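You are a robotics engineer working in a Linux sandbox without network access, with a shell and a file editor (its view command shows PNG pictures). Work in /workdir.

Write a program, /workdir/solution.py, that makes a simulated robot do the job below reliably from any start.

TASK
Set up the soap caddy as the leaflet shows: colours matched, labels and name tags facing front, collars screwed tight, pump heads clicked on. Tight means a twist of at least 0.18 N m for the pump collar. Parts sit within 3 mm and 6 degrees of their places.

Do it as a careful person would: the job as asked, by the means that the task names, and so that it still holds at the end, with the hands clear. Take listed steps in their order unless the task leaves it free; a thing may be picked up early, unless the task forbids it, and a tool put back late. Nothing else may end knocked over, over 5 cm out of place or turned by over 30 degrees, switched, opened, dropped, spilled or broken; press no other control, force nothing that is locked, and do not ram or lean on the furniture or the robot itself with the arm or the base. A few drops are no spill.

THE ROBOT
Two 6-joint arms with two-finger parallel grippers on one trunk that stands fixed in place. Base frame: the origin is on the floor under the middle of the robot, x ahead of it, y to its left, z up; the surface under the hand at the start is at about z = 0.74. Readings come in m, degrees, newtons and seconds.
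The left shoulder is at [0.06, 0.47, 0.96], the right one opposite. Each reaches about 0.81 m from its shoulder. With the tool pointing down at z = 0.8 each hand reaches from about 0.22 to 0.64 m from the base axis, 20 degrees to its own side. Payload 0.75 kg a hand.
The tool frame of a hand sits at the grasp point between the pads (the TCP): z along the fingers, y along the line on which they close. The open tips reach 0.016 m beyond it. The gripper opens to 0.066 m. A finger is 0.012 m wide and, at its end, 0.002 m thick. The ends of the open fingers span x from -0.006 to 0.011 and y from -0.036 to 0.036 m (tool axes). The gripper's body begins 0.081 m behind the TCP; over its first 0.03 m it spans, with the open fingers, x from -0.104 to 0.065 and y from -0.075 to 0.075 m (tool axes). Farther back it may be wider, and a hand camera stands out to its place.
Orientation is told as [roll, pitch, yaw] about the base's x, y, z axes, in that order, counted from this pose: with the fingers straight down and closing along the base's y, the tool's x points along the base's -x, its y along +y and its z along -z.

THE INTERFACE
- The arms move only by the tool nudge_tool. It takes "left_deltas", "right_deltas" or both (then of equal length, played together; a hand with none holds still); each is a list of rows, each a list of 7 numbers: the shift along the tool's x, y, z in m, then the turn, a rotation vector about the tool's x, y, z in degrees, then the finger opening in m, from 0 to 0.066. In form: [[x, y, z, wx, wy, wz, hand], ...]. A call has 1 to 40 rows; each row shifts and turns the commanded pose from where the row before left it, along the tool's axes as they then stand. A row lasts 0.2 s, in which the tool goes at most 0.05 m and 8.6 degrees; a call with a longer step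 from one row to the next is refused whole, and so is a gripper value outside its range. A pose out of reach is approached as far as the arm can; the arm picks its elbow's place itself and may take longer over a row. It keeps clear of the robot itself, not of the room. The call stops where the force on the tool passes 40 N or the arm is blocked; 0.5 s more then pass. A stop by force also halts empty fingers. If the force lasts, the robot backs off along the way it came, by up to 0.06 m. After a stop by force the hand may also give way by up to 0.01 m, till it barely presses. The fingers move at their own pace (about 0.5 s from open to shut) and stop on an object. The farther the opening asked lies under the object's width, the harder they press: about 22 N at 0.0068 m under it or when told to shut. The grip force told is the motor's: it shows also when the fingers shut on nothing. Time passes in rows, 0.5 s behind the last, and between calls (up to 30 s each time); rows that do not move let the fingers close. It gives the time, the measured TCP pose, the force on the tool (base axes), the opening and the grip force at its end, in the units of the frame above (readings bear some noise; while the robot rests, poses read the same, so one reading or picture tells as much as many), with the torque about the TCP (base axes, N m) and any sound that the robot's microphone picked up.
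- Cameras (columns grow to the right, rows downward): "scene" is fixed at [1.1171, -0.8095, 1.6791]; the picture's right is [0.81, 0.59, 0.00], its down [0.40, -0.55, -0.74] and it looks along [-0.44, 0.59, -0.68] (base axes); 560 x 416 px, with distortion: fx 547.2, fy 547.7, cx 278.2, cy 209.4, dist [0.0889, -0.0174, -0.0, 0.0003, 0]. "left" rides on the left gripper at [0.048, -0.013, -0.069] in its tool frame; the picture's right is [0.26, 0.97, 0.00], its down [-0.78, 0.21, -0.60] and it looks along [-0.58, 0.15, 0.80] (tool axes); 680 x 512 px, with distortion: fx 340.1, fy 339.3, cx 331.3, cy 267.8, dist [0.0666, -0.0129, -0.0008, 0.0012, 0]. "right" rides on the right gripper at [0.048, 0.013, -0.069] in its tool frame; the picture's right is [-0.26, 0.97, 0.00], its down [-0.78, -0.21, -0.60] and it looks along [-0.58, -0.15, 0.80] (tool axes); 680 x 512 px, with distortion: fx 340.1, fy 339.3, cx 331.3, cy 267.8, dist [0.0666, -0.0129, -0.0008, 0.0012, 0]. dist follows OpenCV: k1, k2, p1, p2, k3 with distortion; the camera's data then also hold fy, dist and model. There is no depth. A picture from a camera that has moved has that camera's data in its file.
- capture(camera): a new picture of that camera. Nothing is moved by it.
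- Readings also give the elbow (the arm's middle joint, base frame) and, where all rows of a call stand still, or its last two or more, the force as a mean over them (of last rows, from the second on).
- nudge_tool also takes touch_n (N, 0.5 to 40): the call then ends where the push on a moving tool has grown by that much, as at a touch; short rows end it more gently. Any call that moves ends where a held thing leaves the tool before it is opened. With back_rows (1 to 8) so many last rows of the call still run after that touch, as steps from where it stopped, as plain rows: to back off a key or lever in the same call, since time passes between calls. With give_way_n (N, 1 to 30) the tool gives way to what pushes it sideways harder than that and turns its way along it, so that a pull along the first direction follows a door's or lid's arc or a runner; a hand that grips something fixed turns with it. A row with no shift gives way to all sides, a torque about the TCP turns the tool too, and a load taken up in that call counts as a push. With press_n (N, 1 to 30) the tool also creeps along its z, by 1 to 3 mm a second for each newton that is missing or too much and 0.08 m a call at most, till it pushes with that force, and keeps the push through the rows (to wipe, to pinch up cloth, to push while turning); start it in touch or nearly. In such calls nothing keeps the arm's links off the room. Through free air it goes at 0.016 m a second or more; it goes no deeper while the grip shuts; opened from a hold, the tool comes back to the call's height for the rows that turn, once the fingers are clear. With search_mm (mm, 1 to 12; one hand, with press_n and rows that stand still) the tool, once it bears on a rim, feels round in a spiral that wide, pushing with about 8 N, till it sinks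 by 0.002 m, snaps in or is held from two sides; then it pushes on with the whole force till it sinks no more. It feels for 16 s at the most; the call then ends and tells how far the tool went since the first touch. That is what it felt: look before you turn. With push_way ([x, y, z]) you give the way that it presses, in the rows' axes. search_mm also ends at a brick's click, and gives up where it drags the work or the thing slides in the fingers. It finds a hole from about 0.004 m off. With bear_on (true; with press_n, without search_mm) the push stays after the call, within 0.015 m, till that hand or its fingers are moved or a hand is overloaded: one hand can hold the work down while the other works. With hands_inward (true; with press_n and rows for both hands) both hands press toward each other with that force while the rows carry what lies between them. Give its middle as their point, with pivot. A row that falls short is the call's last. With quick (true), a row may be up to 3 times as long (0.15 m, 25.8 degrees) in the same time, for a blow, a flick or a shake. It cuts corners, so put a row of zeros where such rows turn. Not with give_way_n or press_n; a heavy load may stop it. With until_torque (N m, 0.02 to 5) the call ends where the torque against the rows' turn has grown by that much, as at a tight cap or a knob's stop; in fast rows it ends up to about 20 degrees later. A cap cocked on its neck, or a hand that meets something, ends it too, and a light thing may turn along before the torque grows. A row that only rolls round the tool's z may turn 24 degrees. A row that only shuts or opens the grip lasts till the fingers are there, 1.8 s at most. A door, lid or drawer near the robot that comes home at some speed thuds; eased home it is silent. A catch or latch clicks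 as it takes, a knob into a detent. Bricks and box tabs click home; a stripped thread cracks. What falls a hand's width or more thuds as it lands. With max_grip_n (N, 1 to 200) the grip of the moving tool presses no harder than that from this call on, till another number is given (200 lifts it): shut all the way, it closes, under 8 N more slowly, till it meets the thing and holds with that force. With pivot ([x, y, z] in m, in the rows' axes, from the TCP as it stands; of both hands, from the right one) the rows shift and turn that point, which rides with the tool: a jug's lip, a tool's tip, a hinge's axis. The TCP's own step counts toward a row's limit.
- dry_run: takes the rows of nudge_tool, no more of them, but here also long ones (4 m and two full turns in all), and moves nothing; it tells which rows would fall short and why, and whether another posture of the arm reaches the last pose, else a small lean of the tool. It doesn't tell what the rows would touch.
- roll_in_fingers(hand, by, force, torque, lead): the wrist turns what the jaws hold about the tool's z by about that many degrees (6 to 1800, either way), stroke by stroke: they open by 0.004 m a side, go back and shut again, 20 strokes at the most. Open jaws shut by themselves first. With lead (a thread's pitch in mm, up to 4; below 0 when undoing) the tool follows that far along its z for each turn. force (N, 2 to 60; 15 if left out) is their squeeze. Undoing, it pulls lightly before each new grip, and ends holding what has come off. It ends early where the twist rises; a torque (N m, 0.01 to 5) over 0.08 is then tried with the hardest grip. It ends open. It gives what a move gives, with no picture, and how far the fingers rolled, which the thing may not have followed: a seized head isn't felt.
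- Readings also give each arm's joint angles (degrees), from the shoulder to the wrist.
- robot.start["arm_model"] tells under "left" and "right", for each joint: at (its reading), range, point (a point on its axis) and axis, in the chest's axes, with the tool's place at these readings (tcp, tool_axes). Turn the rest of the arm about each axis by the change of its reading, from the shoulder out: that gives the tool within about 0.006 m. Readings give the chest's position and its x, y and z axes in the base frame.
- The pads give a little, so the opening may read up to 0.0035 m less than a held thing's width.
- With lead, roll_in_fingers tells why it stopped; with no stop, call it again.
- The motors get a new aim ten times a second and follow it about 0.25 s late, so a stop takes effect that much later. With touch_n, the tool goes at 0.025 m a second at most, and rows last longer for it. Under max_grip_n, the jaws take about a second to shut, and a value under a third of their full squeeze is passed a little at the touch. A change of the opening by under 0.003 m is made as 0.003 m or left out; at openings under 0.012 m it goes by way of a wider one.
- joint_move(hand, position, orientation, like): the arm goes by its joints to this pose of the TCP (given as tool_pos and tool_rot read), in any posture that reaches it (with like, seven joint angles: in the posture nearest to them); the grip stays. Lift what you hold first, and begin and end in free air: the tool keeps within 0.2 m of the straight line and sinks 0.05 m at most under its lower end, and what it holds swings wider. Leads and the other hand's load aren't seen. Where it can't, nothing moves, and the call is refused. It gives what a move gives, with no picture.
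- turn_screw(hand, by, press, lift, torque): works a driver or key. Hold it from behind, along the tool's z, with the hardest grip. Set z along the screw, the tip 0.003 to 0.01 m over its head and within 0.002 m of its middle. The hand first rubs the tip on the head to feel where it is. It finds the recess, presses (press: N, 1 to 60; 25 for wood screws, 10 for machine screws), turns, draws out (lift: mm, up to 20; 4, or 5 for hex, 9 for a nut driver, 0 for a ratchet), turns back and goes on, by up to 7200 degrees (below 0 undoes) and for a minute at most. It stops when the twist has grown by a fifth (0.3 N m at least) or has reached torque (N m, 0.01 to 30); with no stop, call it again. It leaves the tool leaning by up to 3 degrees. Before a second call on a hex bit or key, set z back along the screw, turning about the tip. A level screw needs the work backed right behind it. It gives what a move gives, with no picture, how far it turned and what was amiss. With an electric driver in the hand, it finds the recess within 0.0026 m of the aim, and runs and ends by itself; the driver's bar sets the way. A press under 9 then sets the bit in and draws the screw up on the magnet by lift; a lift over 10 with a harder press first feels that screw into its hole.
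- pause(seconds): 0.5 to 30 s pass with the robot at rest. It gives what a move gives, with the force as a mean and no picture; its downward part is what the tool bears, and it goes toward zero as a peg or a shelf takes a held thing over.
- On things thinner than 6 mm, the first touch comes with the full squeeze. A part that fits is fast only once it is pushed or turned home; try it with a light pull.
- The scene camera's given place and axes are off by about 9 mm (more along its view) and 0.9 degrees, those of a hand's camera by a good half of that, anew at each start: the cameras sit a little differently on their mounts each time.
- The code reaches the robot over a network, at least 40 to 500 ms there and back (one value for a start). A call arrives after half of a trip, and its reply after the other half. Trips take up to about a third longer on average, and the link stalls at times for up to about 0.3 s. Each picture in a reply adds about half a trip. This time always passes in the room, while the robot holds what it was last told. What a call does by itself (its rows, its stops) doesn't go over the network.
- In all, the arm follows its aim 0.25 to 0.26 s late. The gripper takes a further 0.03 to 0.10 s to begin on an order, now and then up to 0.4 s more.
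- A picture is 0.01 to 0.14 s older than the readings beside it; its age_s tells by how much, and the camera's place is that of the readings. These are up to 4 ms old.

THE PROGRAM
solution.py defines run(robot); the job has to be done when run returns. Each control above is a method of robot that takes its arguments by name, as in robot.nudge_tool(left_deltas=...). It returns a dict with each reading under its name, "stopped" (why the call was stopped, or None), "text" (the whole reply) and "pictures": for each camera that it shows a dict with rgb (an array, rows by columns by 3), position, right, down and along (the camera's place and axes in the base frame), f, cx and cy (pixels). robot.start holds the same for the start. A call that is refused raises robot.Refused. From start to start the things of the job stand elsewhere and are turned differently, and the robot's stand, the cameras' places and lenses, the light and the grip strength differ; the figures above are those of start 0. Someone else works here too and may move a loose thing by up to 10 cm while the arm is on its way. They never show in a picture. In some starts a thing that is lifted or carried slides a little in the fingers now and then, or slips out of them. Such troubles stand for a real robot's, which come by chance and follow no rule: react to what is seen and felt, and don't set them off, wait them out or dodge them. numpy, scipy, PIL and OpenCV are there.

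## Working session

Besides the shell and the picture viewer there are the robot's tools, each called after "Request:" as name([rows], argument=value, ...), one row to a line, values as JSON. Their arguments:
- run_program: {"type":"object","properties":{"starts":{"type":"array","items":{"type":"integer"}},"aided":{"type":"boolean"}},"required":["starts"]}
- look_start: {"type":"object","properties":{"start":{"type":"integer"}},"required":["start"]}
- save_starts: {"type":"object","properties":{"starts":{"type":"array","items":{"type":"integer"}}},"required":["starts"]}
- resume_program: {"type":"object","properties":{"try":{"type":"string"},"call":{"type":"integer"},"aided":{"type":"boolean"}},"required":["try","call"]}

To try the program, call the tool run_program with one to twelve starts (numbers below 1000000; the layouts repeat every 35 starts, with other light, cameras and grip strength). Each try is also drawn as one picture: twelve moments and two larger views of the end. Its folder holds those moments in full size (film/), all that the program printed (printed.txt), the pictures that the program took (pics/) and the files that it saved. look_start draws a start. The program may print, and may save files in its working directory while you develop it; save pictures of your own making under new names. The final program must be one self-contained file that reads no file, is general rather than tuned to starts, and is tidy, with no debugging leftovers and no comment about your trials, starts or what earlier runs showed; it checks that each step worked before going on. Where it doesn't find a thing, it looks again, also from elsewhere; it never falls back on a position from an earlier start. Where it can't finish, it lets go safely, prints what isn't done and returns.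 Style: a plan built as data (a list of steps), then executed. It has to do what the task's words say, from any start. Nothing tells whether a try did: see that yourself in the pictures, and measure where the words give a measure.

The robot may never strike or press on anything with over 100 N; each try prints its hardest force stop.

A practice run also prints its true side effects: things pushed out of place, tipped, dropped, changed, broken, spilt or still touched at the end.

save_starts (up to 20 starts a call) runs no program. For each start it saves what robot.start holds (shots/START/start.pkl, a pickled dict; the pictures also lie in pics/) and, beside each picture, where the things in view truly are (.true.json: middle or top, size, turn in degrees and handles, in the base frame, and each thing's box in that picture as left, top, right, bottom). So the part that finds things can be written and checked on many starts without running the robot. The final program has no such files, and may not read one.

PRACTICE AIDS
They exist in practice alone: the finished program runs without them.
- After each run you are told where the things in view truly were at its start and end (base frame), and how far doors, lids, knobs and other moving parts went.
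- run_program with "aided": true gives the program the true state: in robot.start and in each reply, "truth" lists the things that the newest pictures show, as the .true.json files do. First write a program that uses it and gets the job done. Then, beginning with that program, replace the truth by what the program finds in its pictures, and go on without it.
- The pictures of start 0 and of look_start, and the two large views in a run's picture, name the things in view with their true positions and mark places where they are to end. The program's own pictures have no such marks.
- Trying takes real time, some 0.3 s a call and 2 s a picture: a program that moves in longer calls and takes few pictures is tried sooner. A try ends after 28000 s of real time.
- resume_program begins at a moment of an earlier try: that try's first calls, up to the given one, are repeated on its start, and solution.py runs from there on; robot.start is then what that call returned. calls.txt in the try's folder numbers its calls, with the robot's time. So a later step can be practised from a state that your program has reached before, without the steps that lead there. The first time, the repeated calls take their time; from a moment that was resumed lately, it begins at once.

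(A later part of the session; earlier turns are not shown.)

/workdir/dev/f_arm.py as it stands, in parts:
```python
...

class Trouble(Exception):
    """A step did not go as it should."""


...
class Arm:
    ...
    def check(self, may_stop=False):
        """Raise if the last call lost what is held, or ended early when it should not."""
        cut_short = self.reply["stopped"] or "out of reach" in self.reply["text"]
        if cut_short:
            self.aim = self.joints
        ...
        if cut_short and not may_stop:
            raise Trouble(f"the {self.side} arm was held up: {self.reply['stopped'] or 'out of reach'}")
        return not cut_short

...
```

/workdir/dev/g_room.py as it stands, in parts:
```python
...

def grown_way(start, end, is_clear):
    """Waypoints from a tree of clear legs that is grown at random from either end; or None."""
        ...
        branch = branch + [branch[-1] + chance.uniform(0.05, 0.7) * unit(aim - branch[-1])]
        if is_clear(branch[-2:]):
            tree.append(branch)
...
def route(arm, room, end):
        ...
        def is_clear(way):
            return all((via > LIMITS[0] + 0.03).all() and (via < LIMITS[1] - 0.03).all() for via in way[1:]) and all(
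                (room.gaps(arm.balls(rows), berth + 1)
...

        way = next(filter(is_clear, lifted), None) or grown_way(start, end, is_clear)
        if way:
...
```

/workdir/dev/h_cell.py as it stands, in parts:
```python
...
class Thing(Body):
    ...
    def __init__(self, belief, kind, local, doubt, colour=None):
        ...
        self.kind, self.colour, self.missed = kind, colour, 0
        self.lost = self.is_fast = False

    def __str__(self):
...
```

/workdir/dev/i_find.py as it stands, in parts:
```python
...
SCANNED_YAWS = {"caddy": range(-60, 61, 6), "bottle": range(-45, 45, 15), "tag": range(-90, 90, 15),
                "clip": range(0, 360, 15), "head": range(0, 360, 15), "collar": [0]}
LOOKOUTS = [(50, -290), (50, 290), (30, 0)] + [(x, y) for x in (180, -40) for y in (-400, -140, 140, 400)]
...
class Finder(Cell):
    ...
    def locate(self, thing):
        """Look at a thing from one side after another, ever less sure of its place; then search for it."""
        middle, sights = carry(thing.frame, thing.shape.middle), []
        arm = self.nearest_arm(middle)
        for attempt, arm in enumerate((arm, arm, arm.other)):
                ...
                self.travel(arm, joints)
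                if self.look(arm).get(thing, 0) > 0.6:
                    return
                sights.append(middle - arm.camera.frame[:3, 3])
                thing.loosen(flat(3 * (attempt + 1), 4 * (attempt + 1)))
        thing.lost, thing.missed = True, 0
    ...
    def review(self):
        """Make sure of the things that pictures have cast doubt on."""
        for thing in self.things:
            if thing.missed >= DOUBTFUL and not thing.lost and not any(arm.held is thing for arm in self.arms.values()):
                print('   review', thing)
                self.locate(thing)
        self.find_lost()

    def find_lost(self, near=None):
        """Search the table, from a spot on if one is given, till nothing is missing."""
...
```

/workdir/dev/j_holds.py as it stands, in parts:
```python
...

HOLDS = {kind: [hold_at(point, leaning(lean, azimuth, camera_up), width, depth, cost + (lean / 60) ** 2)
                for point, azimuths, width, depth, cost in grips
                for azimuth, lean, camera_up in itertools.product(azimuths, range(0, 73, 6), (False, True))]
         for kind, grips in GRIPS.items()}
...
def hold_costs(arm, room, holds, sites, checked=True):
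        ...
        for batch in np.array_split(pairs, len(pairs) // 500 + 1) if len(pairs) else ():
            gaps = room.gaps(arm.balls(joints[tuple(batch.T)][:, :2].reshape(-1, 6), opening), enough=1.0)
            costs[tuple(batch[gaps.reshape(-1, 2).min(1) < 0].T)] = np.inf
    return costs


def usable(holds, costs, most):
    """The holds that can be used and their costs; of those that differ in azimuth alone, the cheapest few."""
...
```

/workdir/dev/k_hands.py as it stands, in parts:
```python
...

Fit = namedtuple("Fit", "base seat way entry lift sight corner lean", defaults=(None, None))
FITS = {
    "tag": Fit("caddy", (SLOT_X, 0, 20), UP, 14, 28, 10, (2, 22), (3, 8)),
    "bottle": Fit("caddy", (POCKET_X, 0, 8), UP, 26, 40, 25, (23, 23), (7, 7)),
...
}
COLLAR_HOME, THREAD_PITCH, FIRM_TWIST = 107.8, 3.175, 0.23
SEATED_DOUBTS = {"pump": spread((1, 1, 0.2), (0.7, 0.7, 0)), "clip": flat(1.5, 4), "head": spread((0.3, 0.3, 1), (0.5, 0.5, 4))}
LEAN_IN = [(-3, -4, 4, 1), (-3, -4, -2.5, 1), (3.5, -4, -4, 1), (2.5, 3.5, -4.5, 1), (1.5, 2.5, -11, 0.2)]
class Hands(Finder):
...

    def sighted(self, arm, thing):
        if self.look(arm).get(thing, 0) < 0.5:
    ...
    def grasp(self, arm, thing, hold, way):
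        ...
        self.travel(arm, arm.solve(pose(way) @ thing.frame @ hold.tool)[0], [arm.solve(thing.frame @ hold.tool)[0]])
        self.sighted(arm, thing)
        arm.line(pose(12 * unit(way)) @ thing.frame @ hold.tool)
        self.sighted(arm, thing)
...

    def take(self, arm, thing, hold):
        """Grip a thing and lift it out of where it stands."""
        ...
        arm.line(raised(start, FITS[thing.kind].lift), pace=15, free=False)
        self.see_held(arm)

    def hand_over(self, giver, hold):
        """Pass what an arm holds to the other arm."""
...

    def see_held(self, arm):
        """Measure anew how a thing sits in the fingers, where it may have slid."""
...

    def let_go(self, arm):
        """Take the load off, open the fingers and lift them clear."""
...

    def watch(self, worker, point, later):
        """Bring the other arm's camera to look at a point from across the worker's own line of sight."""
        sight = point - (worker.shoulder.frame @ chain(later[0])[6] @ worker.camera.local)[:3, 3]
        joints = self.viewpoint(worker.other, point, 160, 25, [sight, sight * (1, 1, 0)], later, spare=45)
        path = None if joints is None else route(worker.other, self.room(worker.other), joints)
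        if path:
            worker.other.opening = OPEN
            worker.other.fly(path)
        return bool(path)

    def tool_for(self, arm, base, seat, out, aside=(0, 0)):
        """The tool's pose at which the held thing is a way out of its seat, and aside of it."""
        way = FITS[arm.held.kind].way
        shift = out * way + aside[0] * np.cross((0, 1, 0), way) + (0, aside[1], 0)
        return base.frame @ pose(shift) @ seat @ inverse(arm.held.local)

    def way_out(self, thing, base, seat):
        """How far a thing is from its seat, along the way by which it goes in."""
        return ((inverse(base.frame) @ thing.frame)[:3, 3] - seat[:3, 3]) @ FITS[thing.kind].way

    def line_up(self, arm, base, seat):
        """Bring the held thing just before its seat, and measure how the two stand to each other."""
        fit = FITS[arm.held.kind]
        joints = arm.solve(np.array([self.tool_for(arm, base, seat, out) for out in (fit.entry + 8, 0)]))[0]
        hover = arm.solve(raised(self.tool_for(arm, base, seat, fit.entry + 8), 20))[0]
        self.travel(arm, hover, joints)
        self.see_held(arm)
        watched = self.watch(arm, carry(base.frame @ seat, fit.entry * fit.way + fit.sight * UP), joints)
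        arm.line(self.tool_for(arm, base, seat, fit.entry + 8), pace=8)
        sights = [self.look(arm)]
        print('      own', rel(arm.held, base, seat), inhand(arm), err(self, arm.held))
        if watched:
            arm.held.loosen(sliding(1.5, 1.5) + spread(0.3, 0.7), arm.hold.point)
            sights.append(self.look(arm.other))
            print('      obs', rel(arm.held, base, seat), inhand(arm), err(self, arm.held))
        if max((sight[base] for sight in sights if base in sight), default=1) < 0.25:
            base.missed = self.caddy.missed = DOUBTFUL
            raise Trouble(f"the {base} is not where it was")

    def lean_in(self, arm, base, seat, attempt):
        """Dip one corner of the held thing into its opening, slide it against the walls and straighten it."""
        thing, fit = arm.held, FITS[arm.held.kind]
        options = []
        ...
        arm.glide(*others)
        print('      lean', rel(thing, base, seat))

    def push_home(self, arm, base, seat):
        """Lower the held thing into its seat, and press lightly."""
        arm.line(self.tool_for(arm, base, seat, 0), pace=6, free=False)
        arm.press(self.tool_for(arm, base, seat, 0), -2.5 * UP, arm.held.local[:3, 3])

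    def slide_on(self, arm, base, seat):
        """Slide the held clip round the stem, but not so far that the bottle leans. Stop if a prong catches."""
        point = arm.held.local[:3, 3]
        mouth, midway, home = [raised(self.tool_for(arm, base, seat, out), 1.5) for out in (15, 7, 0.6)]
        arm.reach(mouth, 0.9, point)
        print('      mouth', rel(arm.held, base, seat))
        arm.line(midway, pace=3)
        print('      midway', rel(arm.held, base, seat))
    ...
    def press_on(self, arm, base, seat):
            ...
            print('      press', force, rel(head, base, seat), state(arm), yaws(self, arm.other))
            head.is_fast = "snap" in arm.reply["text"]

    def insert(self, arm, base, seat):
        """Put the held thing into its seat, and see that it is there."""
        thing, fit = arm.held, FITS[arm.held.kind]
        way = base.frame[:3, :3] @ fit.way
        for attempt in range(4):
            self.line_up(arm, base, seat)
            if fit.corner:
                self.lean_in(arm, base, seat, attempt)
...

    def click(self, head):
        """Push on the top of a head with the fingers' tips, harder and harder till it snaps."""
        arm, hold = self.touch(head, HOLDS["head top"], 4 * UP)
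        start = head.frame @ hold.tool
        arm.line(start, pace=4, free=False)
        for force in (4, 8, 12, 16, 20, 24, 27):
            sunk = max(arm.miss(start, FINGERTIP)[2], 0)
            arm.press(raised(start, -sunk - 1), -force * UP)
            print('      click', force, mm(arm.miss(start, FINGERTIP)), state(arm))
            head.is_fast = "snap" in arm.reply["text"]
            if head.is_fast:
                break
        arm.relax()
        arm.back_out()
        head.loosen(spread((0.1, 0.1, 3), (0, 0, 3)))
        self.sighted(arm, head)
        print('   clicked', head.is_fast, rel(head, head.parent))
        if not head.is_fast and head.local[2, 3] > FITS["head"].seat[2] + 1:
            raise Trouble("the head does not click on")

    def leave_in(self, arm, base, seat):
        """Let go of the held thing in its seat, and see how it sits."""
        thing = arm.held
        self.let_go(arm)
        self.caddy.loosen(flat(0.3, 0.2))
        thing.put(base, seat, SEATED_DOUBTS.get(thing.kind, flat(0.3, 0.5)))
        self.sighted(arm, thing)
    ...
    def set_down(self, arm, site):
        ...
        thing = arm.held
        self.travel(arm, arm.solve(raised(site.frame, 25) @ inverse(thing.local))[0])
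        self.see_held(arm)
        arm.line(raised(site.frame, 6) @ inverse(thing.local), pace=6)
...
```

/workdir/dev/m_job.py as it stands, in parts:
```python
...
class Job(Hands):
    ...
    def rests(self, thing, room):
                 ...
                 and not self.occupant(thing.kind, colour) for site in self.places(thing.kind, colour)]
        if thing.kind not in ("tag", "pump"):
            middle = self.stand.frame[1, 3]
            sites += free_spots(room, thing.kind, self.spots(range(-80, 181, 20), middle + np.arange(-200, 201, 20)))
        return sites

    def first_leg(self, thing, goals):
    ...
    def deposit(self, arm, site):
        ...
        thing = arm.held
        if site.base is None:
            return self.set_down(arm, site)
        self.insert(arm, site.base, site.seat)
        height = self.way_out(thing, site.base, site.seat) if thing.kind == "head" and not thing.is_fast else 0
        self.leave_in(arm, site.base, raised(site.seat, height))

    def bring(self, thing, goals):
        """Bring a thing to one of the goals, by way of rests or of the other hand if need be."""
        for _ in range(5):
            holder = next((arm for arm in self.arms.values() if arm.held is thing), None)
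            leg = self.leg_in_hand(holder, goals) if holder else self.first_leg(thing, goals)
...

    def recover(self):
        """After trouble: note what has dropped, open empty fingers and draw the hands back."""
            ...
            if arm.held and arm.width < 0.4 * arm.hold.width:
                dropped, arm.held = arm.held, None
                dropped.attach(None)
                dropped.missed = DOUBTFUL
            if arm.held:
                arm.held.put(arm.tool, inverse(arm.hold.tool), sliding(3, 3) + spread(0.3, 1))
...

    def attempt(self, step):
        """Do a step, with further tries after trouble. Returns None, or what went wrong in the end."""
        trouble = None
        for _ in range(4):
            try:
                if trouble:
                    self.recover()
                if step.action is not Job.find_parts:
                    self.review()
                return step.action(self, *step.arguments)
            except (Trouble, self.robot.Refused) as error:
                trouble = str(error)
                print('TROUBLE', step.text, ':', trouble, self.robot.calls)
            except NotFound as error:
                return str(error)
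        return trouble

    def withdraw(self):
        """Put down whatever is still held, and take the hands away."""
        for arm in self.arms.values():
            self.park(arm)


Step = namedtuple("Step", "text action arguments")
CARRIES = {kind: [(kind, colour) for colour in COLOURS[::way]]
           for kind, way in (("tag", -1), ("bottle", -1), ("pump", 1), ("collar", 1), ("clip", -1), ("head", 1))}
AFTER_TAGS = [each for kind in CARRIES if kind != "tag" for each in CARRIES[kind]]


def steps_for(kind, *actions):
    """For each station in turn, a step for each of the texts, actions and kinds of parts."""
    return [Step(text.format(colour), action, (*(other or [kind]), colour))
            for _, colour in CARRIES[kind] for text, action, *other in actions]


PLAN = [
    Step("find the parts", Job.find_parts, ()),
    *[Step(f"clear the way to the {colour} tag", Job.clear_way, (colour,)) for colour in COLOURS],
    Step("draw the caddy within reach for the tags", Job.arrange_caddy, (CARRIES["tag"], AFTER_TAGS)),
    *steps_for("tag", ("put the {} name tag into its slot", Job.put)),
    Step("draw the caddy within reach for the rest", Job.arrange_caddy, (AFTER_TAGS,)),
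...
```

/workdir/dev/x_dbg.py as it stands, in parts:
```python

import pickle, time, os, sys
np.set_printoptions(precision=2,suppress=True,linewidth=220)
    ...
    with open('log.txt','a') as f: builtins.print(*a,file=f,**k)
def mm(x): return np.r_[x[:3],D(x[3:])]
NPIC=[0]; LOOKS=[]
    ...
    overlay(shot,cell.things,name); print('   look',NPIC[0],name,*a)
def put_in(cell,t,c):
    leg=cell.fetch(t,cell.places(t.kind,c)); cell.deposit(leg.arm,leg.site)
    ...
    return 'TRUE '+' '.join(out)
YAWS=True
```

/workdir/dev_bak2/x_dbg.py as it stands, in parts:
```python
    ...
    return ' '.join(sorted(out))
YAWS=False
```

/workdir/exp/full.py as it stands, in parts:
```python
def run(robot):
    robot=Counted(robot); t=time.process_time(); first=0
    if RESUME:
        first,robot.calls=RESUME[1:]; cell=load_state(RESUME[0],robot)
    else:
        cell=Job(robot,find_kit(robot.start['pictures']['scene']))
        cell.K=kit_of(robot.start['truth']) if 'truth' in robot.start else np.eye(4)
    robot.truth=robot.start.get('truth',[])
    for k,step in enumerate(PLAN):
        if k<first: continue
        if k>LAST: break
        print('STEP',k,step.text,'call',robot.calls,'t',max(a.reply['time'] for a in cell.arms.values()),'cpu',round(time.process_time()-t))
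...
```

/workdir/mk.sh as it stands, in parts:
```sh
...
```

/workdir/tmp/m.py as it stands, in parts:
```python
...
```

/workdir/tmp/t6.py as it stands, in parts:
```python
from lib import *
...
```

```bash
cd /workdir; cat > tmp/ed.py <<'E'
def sub(f,a,b,n=1):
    p='/workdir/dev/'+f; s=open(p).read(); assert s.count(a)>=1,(f,a); assert n==0 or s.count(a)==1,('many',f,a); open(p,'w').write(s.replace(a,b))
def cut(f,a,b,new):
    """replace from marker a up to (not including) marker b"""
    p='/workdir/dev/'+f; s=open(p).read(); assert s.count(a)==1,(f,a,s.count(a)); i=s.index(a); j=len(s) if b is None else s.index(b,i+1); open(p,'w').write(s[:i]+new+s[j:])
E
cd tmp; python3 - <<'E'
from ed import *
sub('g_room.py','''def grown_way(start''','''def is_easy(joints):
    return np.isfinite(strain(joints, size(chain(joints)[4][:3, 3])))


def grown_way(start''')
sub('g_room.py',"if is_clear(branch[-2:]):","if is_easy(branch[-1]) and is_clear(branch[-2:]):")
cut('g_room.py',"            return all((via > LIMITS","        way = next(",'''            return all(map(is_easy, way[1:-1])) and all(
                (room.gaps(arm.balls(rows), berth + 1)
                 > np.minimum((at_ends + widening * cdist(rows, [start, end], "chebyshev")).min(1), berth)).all()
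                for rows in (eased(way, pace) for pace in (2.0, 0.3)))

''')
# ---- arm: leaning links
sub('f_arm.py','''        cut_short = self.reply["stopped"] or "out of reach" in self.reply["text"]
''','''        cut_short = self.reply["stopped"] or next((words for words in HINDRANCES if words in self.reply["text"]), None)
''')
sub('f_arm.py','''was held up: {self.reply['stopped'] or 'out of reach'}")''','''was held up: {cut_short}")''')
sub('f_arm.py','''class Trouble(Exception):''','''HINDRANCES, LINK_BALLS = ("out of reach", "leant on something"), 12


class Trouble(Exception):''')
# ---- holds
cut('j_holds.py',"            gaps = room.gaps(arm.balls(joints[tuple(batch.T)]","    return costs\n\n\ndef usable",'''            balls = arm.balls(joints[tuple(batch.T)][:, :2].reshape(-1, 6), opening)
            links, hand = [room.gaps(part, enough).reshape(-1, 2).min(1)
                           for part, enough in zip(np.split(balls, [LINK_BALLS], axis=1), (12.0, 1.0))]
            costs[tuple(batch.T)] += np.where(np.minimum(links, hand) < 0, np.inf, 0.03 * (12 - links) ** 2)
''')
sub('j_holds.py','''HOLDS = {kind: [hold_at(point, leaning(lean, azimuth, camera_up), width, depth, cost + (lean / 60) ** 2)
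''','''HOLDS = {kind: [hold_at(point, leaning(lean, azimuth, camera_up), width, depth,
                        cost + (lean / (35 if kind == "bottle" and not camera_up else 60)) ** 2)
''')
# ---- hands
sub('k_hands.py','''Fit = namedtuple("Fit", "base seat way entry lift sight corner lean", defaults=(None, None))''','''Fit = namedtuple("Fit", "base seat way entry enough lift sight corner lean", defaults=(None, None))''')
cut('k_hands.py','''    "tag": Fit(''',"}\nCOLLAR_HOME",'''    "tag": Fit("caddy", (SLOT_X, 0, 20), UP, 14, 3, 28, 10, (2, 22), (3, 8)),
    "bottle": Fit("caddy", (POCKET_X, 0, 8), UP, 26, 4, 40, 25, (23, 23), (7, 7)),
    "pump": Fit("bottle", (0, 0, 7.5), UP, 111.5, 4, 125, 45),
    "collar": Fit("bottle", (0, 0, 115.7), UP, 35, 9, 25, 0),
    "clip": Fit("bottle", (0, 0, 123.8), np.array([1.0, 0, 0]), 18, 3, 40, 6),
    "head": Fit("bottle", (0, 0, 136.9), UP, 13.6, 9.6, 25, 0),
''')
sub('k_hands.py','''SEATED_DOUBTS = {"pump": spread((1, 1, 0.2), (0.7, 0.7, 0)), "clip": flat(1.5, 4), "head": spread((0.3, 0.3, 1), (0.5, 0.5, 4))}''','''SEATED_DOUBTS = {"tag": flat(0.3, 0.5), "bottle": flat(0.3, 0.5), "pump": spread((1, 1, 0.2), (0.7, 0.7, 0)),
                 "collar": spread((0.3, 0.3, 1.5), (2, 2, 0)), "clip": flat(1.5, 4),
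                 "head": spread((0.3, 0.3, 1), (0.5, 0.5, 4))}''')
sub('k_hands.py',"SEATED_DOUBTS.get(thing.kind, flat(0.3, 0.5))","SEATED_DOUBTS[thing.kind]")
cut('k_hands.py',"    def sighted(self","    def take(self",'''    def sighted(self, arm, thing, is_sure=False):
        """Look at a thing; a faint match will do if there is little doubt that it is there."""
        if self.look(arm).get(thing, 0) < (0.3 if is_sure or thing.is_faint else 0.5):
            thing.missed = DOUBTFUL
            raise Trouble(f"the {thing} is not where it was")

    def grasp(self, arm, thing, hold, way):
        """Come to a thing from a way off, in the world's axes, and shut the fingers on it."""
        arm.opening = hold.opening
        self.travel(arm, arm.solve(pose(way) @ thing.frame @ hold.tool)[0], [arm.solve(thing.frame @ hold.tool)[0]])
        self.sighted(arm, thing)
        arm.line(pose(12 * unit(way)) @ thing.frame @ hold.tool)
        self.sighted(arm, thing, is_sure=True)
        arm.reach(thing.frame @ hold.tool, 1.2)
        self.look(arm)
        arm.grip(0)
        if abs(arm.width + 1 - hold.width) > 2.5:
            thing.missed = DOUBTFUL
            raise Trouble(f"the fingers did not get a proper hold of the {thing}")
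        if not arm.other.held:
            thing.last_site = Site(thing.parent, thing.local, UP)
        thing.attach(arm.tool)
        arm.held, arm.hold = thing, hold
        self.centre_in_fingers(arm)
        arm.hold = hold._replace(tool=inverse(thing.local))

''')
cut('k_hands.py',"    def see_held(self","    def let_go(self",'''    def see_held(self, arm, watchers=()):
        """Measure anew how a thing sits in the fingers, where it may have slid. The farther it would have
        to have slid, the better the pictures have to match."""
        thing, shots = arm.held, [self.shot(each) for each in (*watchers, arm)]
        for shot in shots:
            self.fit(shot, [other for other in self.things if other is not thing])
        kept, fits, points = self.belief.keep(), [], np.array([(0, 0, 0), arm.hold.point])
        for start, shift, turn in ((None, 0.5, 0.7), (None, 4, 5), (None, 8, 15), (inverse(arm.hold.tool), 1.5, 2)):
            self.belief.restore(kept)
            if start is not None:
                thing.put(arm.tool, start, spread(0.4, 0.5))
            before = carry(thing.local, points)
            thing.loosen(sliding(shift, turn), arm.hold.point)
            for shot in shots:
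                self.fit_together(shot, [thing], 0.0)
            outlines = [outline for outline in (shot.outline(thing) for shot in shots) if len(outline) >= 12]
            slid = max(map(size, carry(thing.local, points) - before))
            fits.append((np.mean([outline.match() for outline in outlines] or 0) - 0.01 * (shift + slid), self.belief.keep()))
        match, best = max(fits, key=lambda fit: fit[0])
        self.belief.restore(best)
        dbg_held(self, arm, shots, [round(f[0], 2) for f in fits], inhand(arm))
        if match < 0.25:
            raise Trouble(f"the {thing} cannot be made out in the fingers")

''')
cut('k_hands.py',"    def watch(self","    def way_out(self",'''    def watch(self, worker, point, later):
        """Bring the other arm's camera to look at a point from across the worker's own line of sight.
        Returns the arms that watch now: that one, or none."""
        sight = point - (worker.shoulder.frame @ chain(later[0])[6] @ worker.camera.local)[:3, 3]
        joints = self.viewpoint(worker.other, point, 160, 25, [sight, sight * (1, 1, 0)], later, spare=45)
        path = None if joints is None else route(worker.other, self.room(worker.other), joints)
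        if not path:
            return []
        worker.other.opening = OPEN
        worker.other.fly(path)
        return [worker.other]

    def tool_for(self, arm, base, seat, out, aside=(0, 0)):
        """The tool's pose at which the held thing is a way out of its seat, and aside of it.
        A clip tips so easily between the fingers that the hand does not follow its tipping."""
        way, held = FITS[arm.held.kind].way, arm.held.local
        if arm.held.kind == "clip":
            held = pose(carry(held, arm.hold.point), arm.hold.tool[:3, :3].T) @ pose(-arm.hold.point)
        shift = out * way + aside[0] * np.cross((0, 1, 0), way) + (0, aside[1], 0)
        return base.frame @ pose(shift) @ seat @ inverse(held)

''')
cut('k_hands.py',"    def line_up(self","    def lean_in(self",'''    def line_up(self, arm, base, seat):
        """Bring the held thing just before its seat, and measure how the two stand to each other.
        Returns the arms that watch."""
        fit = FITS[arm.held.kind]
        joints = arm.solve(np.array([self.tool_for(arm, base, seat, out) for out in (fit.entry + 8, 0)]))[0]
        hover = arm.solve(raised(self.tool_for(arm, base, seat, fit.entry + 8), 20))[0]
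        self.travel(arm, hover, joints)
        watchers = self.watch(arm, carry(base.frame @ seat, fit.entry * fit.way + fit.sight * UP), joints)
        self.see_held(arm, watchers)
        arm.line(self.tool_for(arm, base, seat, fit.entry + 8), pace=8)
        sights = [self.look(arm)]
        print('      own', rel(arm.held, base, seat), inhand(arm), err(self, arm.held))
        for watcher in watchers:
            arm.held.loosen(sliding(1.5, 1.5) + spread(0.3, 0.7), arm.hold.point)
            sights.append(self.look(watcher))
            print('      obs', rel(arm.held, base, seat), inhand(arm), err(self, arm.held))
        if max((sight[base] for sight in sights if base in sight), default=1) < 0.25 and not base.is_faint:
            base.missed = self.caddy.missed = DOUBTFUL
            raise Trouble(f"the {base} is not where it was")
        return watchers

''')
sub('k_hands.py','''        print('      lean', rel(thing, base, seat))
''','''        print('      lean', rel(thing, base, seat))
        if self.way_out(thing, base, seat) > fit.entry - 5:
            self.jiggle(arm, base, others[-1])

    def jiggle(self, arm, base, tool):
        """Free a thing that has stuck on its way in: bear on it, turning it to and fro as it circles a little."""
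        middle = (tool @ arm.held.local)[:3, 3]
        arm.glide(*[pose(middle) @ upright(np.cos(turn), np.sin(turn), 0, 2.5 * np.sin(turn)) @ pose(-middle) @ tool
                    for turn in np.radians(range(90, 721, 90))], tool, pace=3.0)
        self.caddy.loosen(flat(0.7, 0.7))
        print('      jiggled', rel(arm.held, base)[2])
''')
sub('k_hands.py',"self.jiggle(arm, base, others[-1])","self.jiggle(arm, others[-1])")
sub('k_hands.py',"def jiggle(self, arm, base, tool)","def jiggle(self, arm, tool)")
sub('k_hands.py',"print('      jiggled', rel(arm.held, base)[2])","print('      jiggled', mm(arm.miss(tool, arm.held.local[:3, 3])))")
cut('k_hands.py',"    def push_home(self","    def slide_on(self",'''    def push_home(self, arm, base, seat):
        """Lower the held thing into its seat, and press lightly. Stop if it stands on something on the way."""
        thing = arm.held
        for out in np.arange(0, self.way_out(thing, base, seat) - 8, 24)[::-1]:
            arm.line(self.tool_for(arm, base, seat, out), pace=6, free=False)
            if self.way_out(thing, base, seat) > out + 10:
                return
        arm.press(self.tool_for(arm, base, seat, 0), -2.5 * UP, thing.local[:3, 3])
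        if self.way_out(thing, base, seat) > 2.5:
            self.jiggle(arm, self.tool_for(arm, base, seat, -1))

''')
sub('k_hands.py','''            head.is_fast = "snap" in arm.reply["text"]

    def insert''','''            head.is_fast = "snap" in arm.reply["text"]
        if not head.is_fast:
            arm.grip(0)
            head.is_fast = "snap" in arm.reply["text"]

    def insert''')
sub('k_hands.py',"            self.line_up(arm, base, seat)\n","            watchers = self.line_up(arm, base, seat)\n")
sub('k_hands.py','''                self.see_held(arm)
                print('      home', rel(thing, base, seat), state(arm))
                if self.way_out(thing, base, seat) < (fit.entry - 4 if thing.kind == "head" else 3):''','''                self.see_held(arm, watchers)
                print('      home', rel(thing, base, seat), state(arm), err(self, thing))
                if self.way_out(thing, base, seat) < fit.enough:''')
cut('k_hands.py',"    def click(self","    def leave_in(self",'''    def click(self, head):
        """Push on the top of a head with the fingers' tips, harder and harder till it snaps or is seen to be home."""
        def is_home():
            return head.local[2, 3] < FITS["head"].seat[2] + 1.3

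        head.loosen(spread((0.1, 0.1, 2), (0, 0, 3)))
        arm, hold = self.touch(head, HOLDS["head top"], 4 * UP)
        start = head.frame @ hold.tool
        arm.line(start, pace=4, free=False)
        for force in (4, 8, 12) if is_home() else (4, 8, 12, 15, 18):
            sunk = max(arm.miss(start, FINGERTIP)[2], 0)
            arm.press(raised(start, -sunk - 1), -force * UP)
            print('      click', force, mm(arm.miss(start, FINGERTIP)), state(arm))
            head.is_fast = "snap" in arm.reply["text"]
            if head.is_fast:
                break
        arm.relax()
        arm.back_out()
        head.loosen(spread((0.1, 0.1, 3), (0, 0, 3)))
        self.sighted(arm, head)
        print('   clicked', head.is_fast, rel(head, head.parent))
        head.is_fast = head.is_fast or is_home()
        if not head.is_fast:
            raise Trouble("the head does not click on")

''')
sub('k_hands.py','''        self.see_held(arm)
        arm.reach(raised(self.tool_for(arm, site.base, site.seat, 0), not thing.is_fast), 0.9, thing.local[:3, 3])
''','''        is_clip = thing.kind == "clip"
        arm.reach(raised(self.tool_for(arm, site.base, site.seat, 0.6 * is_clip), is_clip), 0.9, thing.local[:3, 3])
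''')
sub('k_hands.py',"        self.sighted(arm, thing)\n        print('   seated'","        self.sighted(arm, thing, is_sure=True)\n        print('   seated'")
# ---- things
sub('h_cell.py',"        self.lost = self.is_fast = False\n","        self.lost = self.is_fast = self.is_faint = False\n        self.last_site = None\n")
sub('i_find.py','''                if self.look(arm).get(thing, 0) > 0.6:
                    return
''','''                if self.look(arm).get(thing, 0) > 0.6:
                    thing.is_faint = was_missed and size(carry(thing.frame, thing.shape.middle) - middle) < 2
                    return
''')
sub('i_find.py',"        middle, sights = carry(thing.frame, thing.shape.middle), []\n","        middle, sights, was_missed = carry(thing.frame, thing.shape.middle), [], thing.missed >= DOUBTFUL\n")
sub('i_find.py','''"head": range(0, 360, 15), "collar": [0]}''','''"head": range(0, 360, 15), "collar": [0], "pump": []}''')
# ---- job
sub('m_job.py','''        if site.base is None:
            return self.set_down(arm, site)
        self.insert(arm, site.base, site.seat)
        height = self.way_out(thing, site.base, site.seat) if thing.kind == "head" and not thing.is_fast else 0
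''','''        thing.next_site = site
        if site.base is None:
            return self.set_down(arm, site)
        self.insert(arm, site.base, site.seat)
        rests_higher = thing.kind in ("collar", "head") and not thing.is_fast
        height = max(self.way_out(thing, site.base, site.seat), 0) if rests_higher else 0
''')
sub('h_cell.py',"        self.last_site = None\n","        self.last_site = self.next_site = None\n")
sub('m_job.py','''                dropped, arm.held = arm.held, None
                dropped.attach(None)
                dropped.missed = DOUBTFUL
''','''                self.note_drop(arm.held)
                arm.held = None
''')
sub('m_job.py','''    def recover(self):''','''    def note_drop(self, thing):
        """A thing has slipped out: it is likely to be where it came from or was going, or else straight below."""
        x, y = thing.frame[:2, 3]
        sites = [site for site in (thing.last_site, thing.next_site) if site and size(site.frame[:2, 3] - (x, y)) < 15]
        base, seat, _ = sites[0] if sites else (None, upright(x, y, self.ground(x, y), yaw_of(thing.frame)), None)
        thing.put(base, seat, flat(3, 5) + spread((0, 0, 1), (1, 1, 0)))
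        thing.missed = DOUBTFUL

    def recover(self):''')
sub('m_job.py',"        for _ in range(4):\n            try:","        for _ in range(5):\n            try:")
sub('x_dbg.py',"def put_in(",'''def dbg_held(cell,arm,shots,*a):
    for sh in shots: overlay(sh,cell.things,'held')
    print('   look',NPIC[0],'held'+'2'*(len(shots)-1),*a)
def put_in(''')
sub('x_dbg.py',"YAWS=True","YAWS=False")
E
grep -n "missed" ../dev/*.py | cut -c1-170
```

```text
../dev/f_arm.py:133:        free: nothing is touched, so that what is missed at the end is lag."""
../dev/f_arm.py:172:        """Go straight to a pose nearby, and correct what is missed."""
../dev/h_cell.py:9:    """A part of the kit. It is lost while its place is not known, and missed by pictures that should show it."""
../dev/h_cell.py:13:        self.kind, self.colour, self.missed = kind, colour, 0
../dev/h_cell.py:70:                thing.missed = 0
../dev/h_cell.py:72:                thing.missed += 1
../dev/i_find.py:72:        middle, sights, was_missed = carry(thing.frame, thing.shape.middle), [], thing.missed >= DOUBTFUL
../dev/i_find.py:80:                    thing.is_faint = was_missed and size(carry(thing.frame, thing.shape.middle) - middle) < 2
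../dev/i_find.py:84:        thing.lost, thing.missed = True, 0
../dev/i_find.py:90:            if thing.missed >= DOUBTFUL and not thing.lost and not any(arm.held is thing for arm in self.arms.values()):
../dev/k_hands.py:32:            thing.missed = DOUBTFUL
../dev/k_hands.py:46:            thing.missed = DOUBTFUL
../dev/k_hands.py:162:            base.missed = self.caddy.missed = DOUBTFUL
../dev/k_hands.py:379:        arm.free_spot, caddy.missed = None, DOUBTFUL
../dev/m_job.py:178:        thing.missed = DOUBTFUL
```

```bash
cd /workdir/tmp; python3 - <<'E'
from ed import *
sub('i_find.py','''                    thing.is_faint = was_missed and size(carry(thing.frame, thing.shape.middle) - middle) < 2
''','')
sub('i_find.py',"        middle, sights, was_missed = carry(thing.frame, thing.shape.middle), [], thing.missed >= DOUBTFUL\n","        middle, sights = carry(thing.frame, thing.shape.middle), []\n")
sub('i_find.py','''        """Make sure of the things that pictures have cast doubt on."""''','''        """Make sure of the things that pictures have cast doubt on. One that has not moved just shows faintly."""''')
sub('i_find.py','''                print('   review', thing)
                self.locate(thing)
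''','''                print('   review', thing)
                before = thing.frame
                self.locate(thing)
                thing.is_faint = size(step_between(before, thing.frame)[:3]) < 2
''')
sub('m_job.py',"        trouble = None\n        for _ in range(5)","        trouble = None\n        for thing in self.things:\n            thing.is_faint = False\n        for _ in range(5)")
sub('m_job.py',"flat(3, 5) + spread((0, 0, 1), (1, 1, 0))","spread(3, (1, 1, 5))")
E
cd ..; python3 tmp/m.py 050_start66 27 28 29 30 31 33
```

```text
(no output)
```

View /workdir/tmp/a.png

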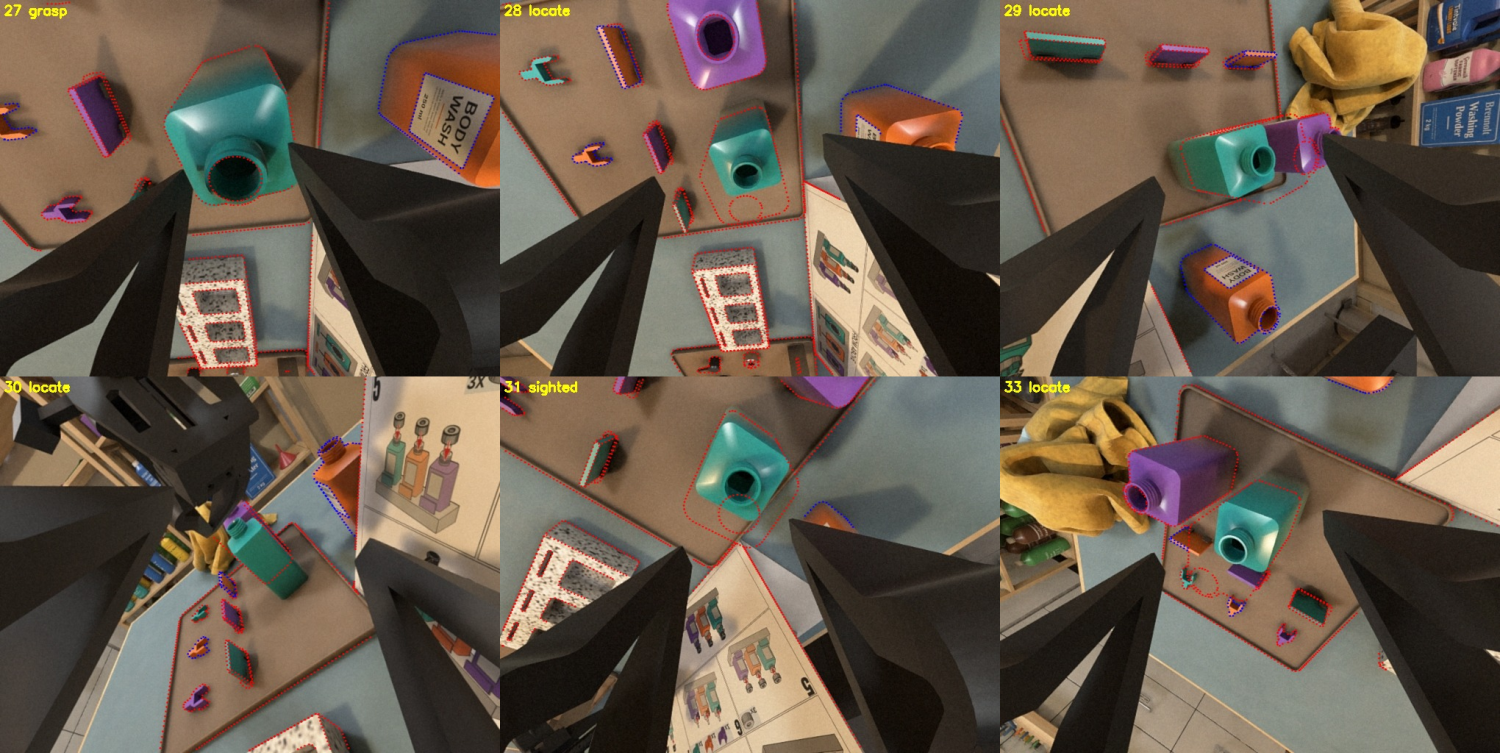

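```bash
cd /workdir/tmp; python3 - <<'E'
from ed import *
sub('k_hands.py','''        self.travel(arm, arm.solve(raised(site.frame, 25) @ inverse(thing.local))[0])
''','''        self.travel(arm, arm.solve(site.frame @ pose(site.way) @ inverse(thing.local))[0])
''')
sub('k_hands.py',"thing.last_site = Site(thing.parent, thing.local, UP)","thing.last_site = Site(thing.parent, thing.local, FITS[thing.kind].lift * UP)")
sub('m_job.py','''        if thing.kind not in ("tag", "pump"):
            middle = self.stand.frame[1, 3]
            sites += free_spots(room, thing.kind, self.spots(range(-80, 181, 20), middle + np.arange(-200, 201, 20)))
        return sites
''','''        return sites + ([] if thing.kind in ("tag", "pump") else self.free_ground(thing, room))

    def free_ground(self, thing, room):
        middle = self.stand.frame[1, 3]
        return free_spots(room, thing.kind, self.spots(range(-80, 181, 20), middle + np.arange(-200, 201, 20)))
''')
cut('m_job.py',"    def attempt(self","CARRIES = {",'''    def attempt(self, step):
        """Do a step, with further tries after trouble. Returns None, or what went wrong in the end."""
        trouble = None
        for thing in self.things:
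            thing.is_faint = False
        for _ in range(5):
            try:
                if trouble:
                    self.recover()
                if step.action not in (Job.find_parts, Job.withdraw):
                    self.review()
                return step.action(self, *step.arguments)
            except (Trouble, self.robot.Refused) as error:
                trouble = str(error)
                print('TROUBLE', step.text, ':', trouble, self.robot.calls)
            except NotFound as error:
                return str(error)
            except (ArithmeticError, LookupError, TypeError, ValueError, AttributeError) as error:
                trouble = repr(error)
                print('TROUBLE CRASH', step.text, traceback.format_exc())
        return trouble

    def withdraw(self):
        """Put what is still held back where it was taken, or else on free ground; then take the hands away."""
        for arm in self.arms.values():
            if arm.held:
                thing, room = arm.held, self.room()
                choice = [(arm, [arm.hold._replace(tool=inverse(thing.local))], 0)]
                back, *others = best_legs(choice, room, [thing.last_site, *self.free_ground(thing, room)])
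                self.set_down(arm, min([back] if back.arm else others, key=lambda leg: leg.cost).site)
        for arm in self.arms.values():
            self.park(arm)

    def work(self, plan):
        """Go through the steps. If one fails that the rest depends on, skip to the last and tell what is not done."""
        for number, step in enumerate(plan):
            trouble = self.attempt(step)
            if trouble:
                say(f"Could not {step.text}: {trouble}.")
                if step.action not in (Job.check, Job.clear_way, Job.arrange_caddy, Job.withdraw):
                    self.attempt(plan[-1])
                    say("Not done:", "; ".join(later.text for later in plan[number:-1]))
                    return


Step = namedtuple("Step", "text action arguments")
''')
open('/workdir/dev/w_run.py','w').write('''

def run(robot):
    kit = find_kit(robot.start["pictures"]["scene"])
    for camera in ("scene", "left", "right"):
        if kit is None:
            kit = find_kit(robot.capture(camera=camera)["pictures"][camera])
    if kit is None:
        say("Nothing is done: the trays with the parts were not found.")
    else:
        Job(robot, kit).work(PLAN)
''')
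sub('x_dbg.py',"import pickle, time, os, sys","import pickle, time, os, sys, traceback")
sub('x_dbg.py',"def mm(x)","def say(*a): print('FAILED',*a); builtins.print(*a)\ndef mm(x)")
open('/workdir/exp/full.py','w').write('''_attempt=Job.attempt
def attempt(cell,step):
    k=PLAN.index(step)
    print('STEP',k,step.text,'call',cell.robot.calls,'t',max(a.reply['time'] for a in cell.arms.values()),'cpu',round(time.process_time()))
    trouble=_attempt(cell,step)
    if not trouble: save_state(cell,f's{k+1}')
    return trouble
Job.attempt=attempt
def run(robot):
    robot=Counted(robot); first=0
    if RESUME:
        first,robot.calls=RESUME[1:]; cell=load_state(RESUME[0],robot)
    else:
        cell=Job(robot,find_kit(robot.start['pictures']['scene']))
        cell.K=kit_of(robot.start['truth']) if 'truth' in robot.start else np.eye(4)
    robot.truth=robot.start.get('truth',[])
    cell.work(PLAN[first:LAST+1])
    print('DONE','call',robot.calls,'t',max(a.reply['time'] for a in cell.arms.values()),'cpu',round(time.process_time()))
''')
E
cd ..; ./mk.sh; cat tmp/dry7.py; cd tmp; time python3 dry7.py 33,8,19,31,34 2>&1 | cut -c1-260
```

```text
from stub import *
import builtins
def plan(cell,carries):
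    out=[]
    for kind,c in carries:
        th,goals=cell.part_for(kind,c),cell.places(kind,c); leg=cell.first_leg(th,goals)
        out.append(desc(leg,th)+(f'P{len(leg.passes)}' if leg.passes else '')+(('*' if leg.site.base is None else '+') if leg.arm and not any(leg.site is g for g in goals) else ''))
        if leg.passes:
            a=leg.arm; a.held,a.hold=th,leg.hold; th.put(a.tool,inverse(leg.hold.tool),spread(0,0))
            for h in leg.passes:
                q=plan_meeting(a,cell.room(),h); out[-1]+='!' if q is None else '.'
                a.held=None; a=a.other; a.held,a.hold=th,h; th.put(a.tool,inverse(h.tool),spread(0,0))
            a.held=None
        th.put(goals[0].base,goals[0].seat.copy(),spread(0,0))
    return ' '.join(out)
for n in map(int,sys.argv[1].split(',')):
    cell=stub(n); t0=time.time(); moved=[]
    def bring(b,goals):
        leg=cell.first_leg(b,goals); b.local=leg.site.frame; moved.append((str(b),leg.site.frame[:2,3],desc(leg,b)))
    cell.bring=bring
    for c in COLOURS: cell.clear_way(c)
    costs=[cell.rehearse(CARRIES['tag'],s,AFTER_TAGS) for s in CADDY_SPOTS]; cell.caddy.local=CADDY_SPOTS[np.argmin(costs)]
    print(n,cell.K[:2,3].round(),moved,np.round(costs,1),cell.caddy.local[:2,3],plan(cell,CARRIES['tag']))
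    costs=[cell.rehearse(AFTER_TAGS,s,()) for s in CADDY_SPOTS]; cell.caddy.local=CADDY_SPOTS[np.argmin(costs)]
    print('    ',np.round(costs),cell.caddy.local[:2,3],plan(cell,AFTER_TAGS),round(time.time()-t0))
33 [570.  35.] [('orange bottle', array([-170., -280.]), 'r6u:0.0')] [111.6  16.7  16.   16.7 111.7 123.9 226.1 115.  332.9] [-43.   0.] r30d:4.1P3... r12u:4.3P3... r24u:4.4P2..
     [ 37.  33.  32.  37.  38. 137. 216.  56. 329.] [-43.   0.] r30u:3.5+ r36u:0.9 r24u:0.4 l42d:1.3 l30d:0.7 l18u:0.4 l30d:2.5 l24d:0.4 l12u:0.1 r42d:10.9+ r42d:8.4 r36d:0.9 l36d:0.9 l24d:0.4 l18d:0.2 49
8 [569.  39.] [('orange bottle', array([-170., -280.]), 'r6u:0.0')] [111.7  16.2  16.1  17.1 111.8 208.9 226.  114.5 323.5] [-43.   0.] r30d:4.1P3... r18u:4.3P3... r24u:4.5P2..
     [ 32.  31.  32.  37.  38.  42. 216.  56. 235.] [-43. -18.] r30u:3.7+ r36u:0.8 r18u:0.3 l48d:1.4 l36d:0.8 l24d:0.4 l36d:2.4 l24d:0.5 l12u:0.1 r42d:10.5+ r36d:7.3 r30d:0.6 l36d:1.3 l30d:0.5 l18d:0.2 43
19 [566.  43.] [('orange bottle', array([-170., -280.]), 'r6u:0.0')] [ 15.2  15.6  15.7  16.4  19.  114.3 208.7 114.5 241.2] [-43. -37.] r30d:4.2P3... r12u:5.3P3... r18d:3.0
     [ 28.  29.  33.  36.  40.  46.  44.  61. 329.] [-43. -37.] r48u:1.4 r30u:0.6 r18u:0.2 l48d:1.6 l36d:0.8 l24d:0.4 l36d:2.4 l30d:0.5 l18u:0.2 r42d:10.9+ r42d:5.8 r30d:0.5 l42d:1.6 l30d:0.5 l18d:0.2 47
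31 [571.  27.] [('orange bottle', array([-170., -280.]), 'r6u:0.0'), ('teal bottle', array([-170., -370.]), 'r0d:0.0')] [111.5  17.   16.1  17.  111.8 218.8 208.8 114.5 342.3] [-43.   0.] r18d:3.8P3... r18u:4.7P3... r24u:4.5P2..
     [ 33.  34.  30.  35.  38. 142.  47.  53. 423.] [-43.   0.] r36u:3.3+ r36u:0.8 r24u:0.3 l48d:1.4 l36d:0.8 l24d:0.4 l36d:1.7 l24d:0.4 l12u:0.1 r42d:10.7+ r42d:7.5 r30d:0.8 l36d:1.3 l30d:0.5 l18d:0.2 45
34 [570.  35.] [('orange bottle', array([-170., -280.]), 'r6u:0.0')] [111.6  16.7  16.   16.7 111.7 123.9 226.1 115.  332.9] [-43.   0.] r30d:4.1P3... r12u:4.3P3... r24u:4.4P2..
     [ 37.  33.  32.  37.  38. 137. 216.  56. 329.] [-43.   0.] r30u:3.5+ r36u:0.9 r24u:0.4 l42d:1.3 l30d:0.7 l18u:0.4 l30d:2.5 l24d:0.4 l12u:0.1 r42d:10.9+ r42d:8.4 r36d:0.9 l36d:0.9 l24d:0.4 l18d:0.2 50
real	3m58.844s
user	3m48.404s
sys	0m10.347s
```

```bash
cd /workdir/tmp; python3 - <<'E'
from ed import *
cut('m_job.py','''        """Go through the steps.''',"\n\nStep = ",'''        """Go through the steps. After one that fails the hands let go, and stop if the rest depends on it."""
        for number, step in enumerate(plan):
            trouble = self.attempt(step)
            if trouble:
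                say(f"Could not {step.text}: {trouble}.")
                if self.attempt(PLAN[-1]) or step.action in (Job.find_parts, Job.put, Job.fasten):
                    say("Not done:", "; ".join(later.text for later in plan[number:]))
                    return
''')
sub('m_job.py','''then take the hands away."""
''','''then take the hands away."""
        self.recover()
''')
E
cd ..; ./mk.sh
```

```text
(no output)
```

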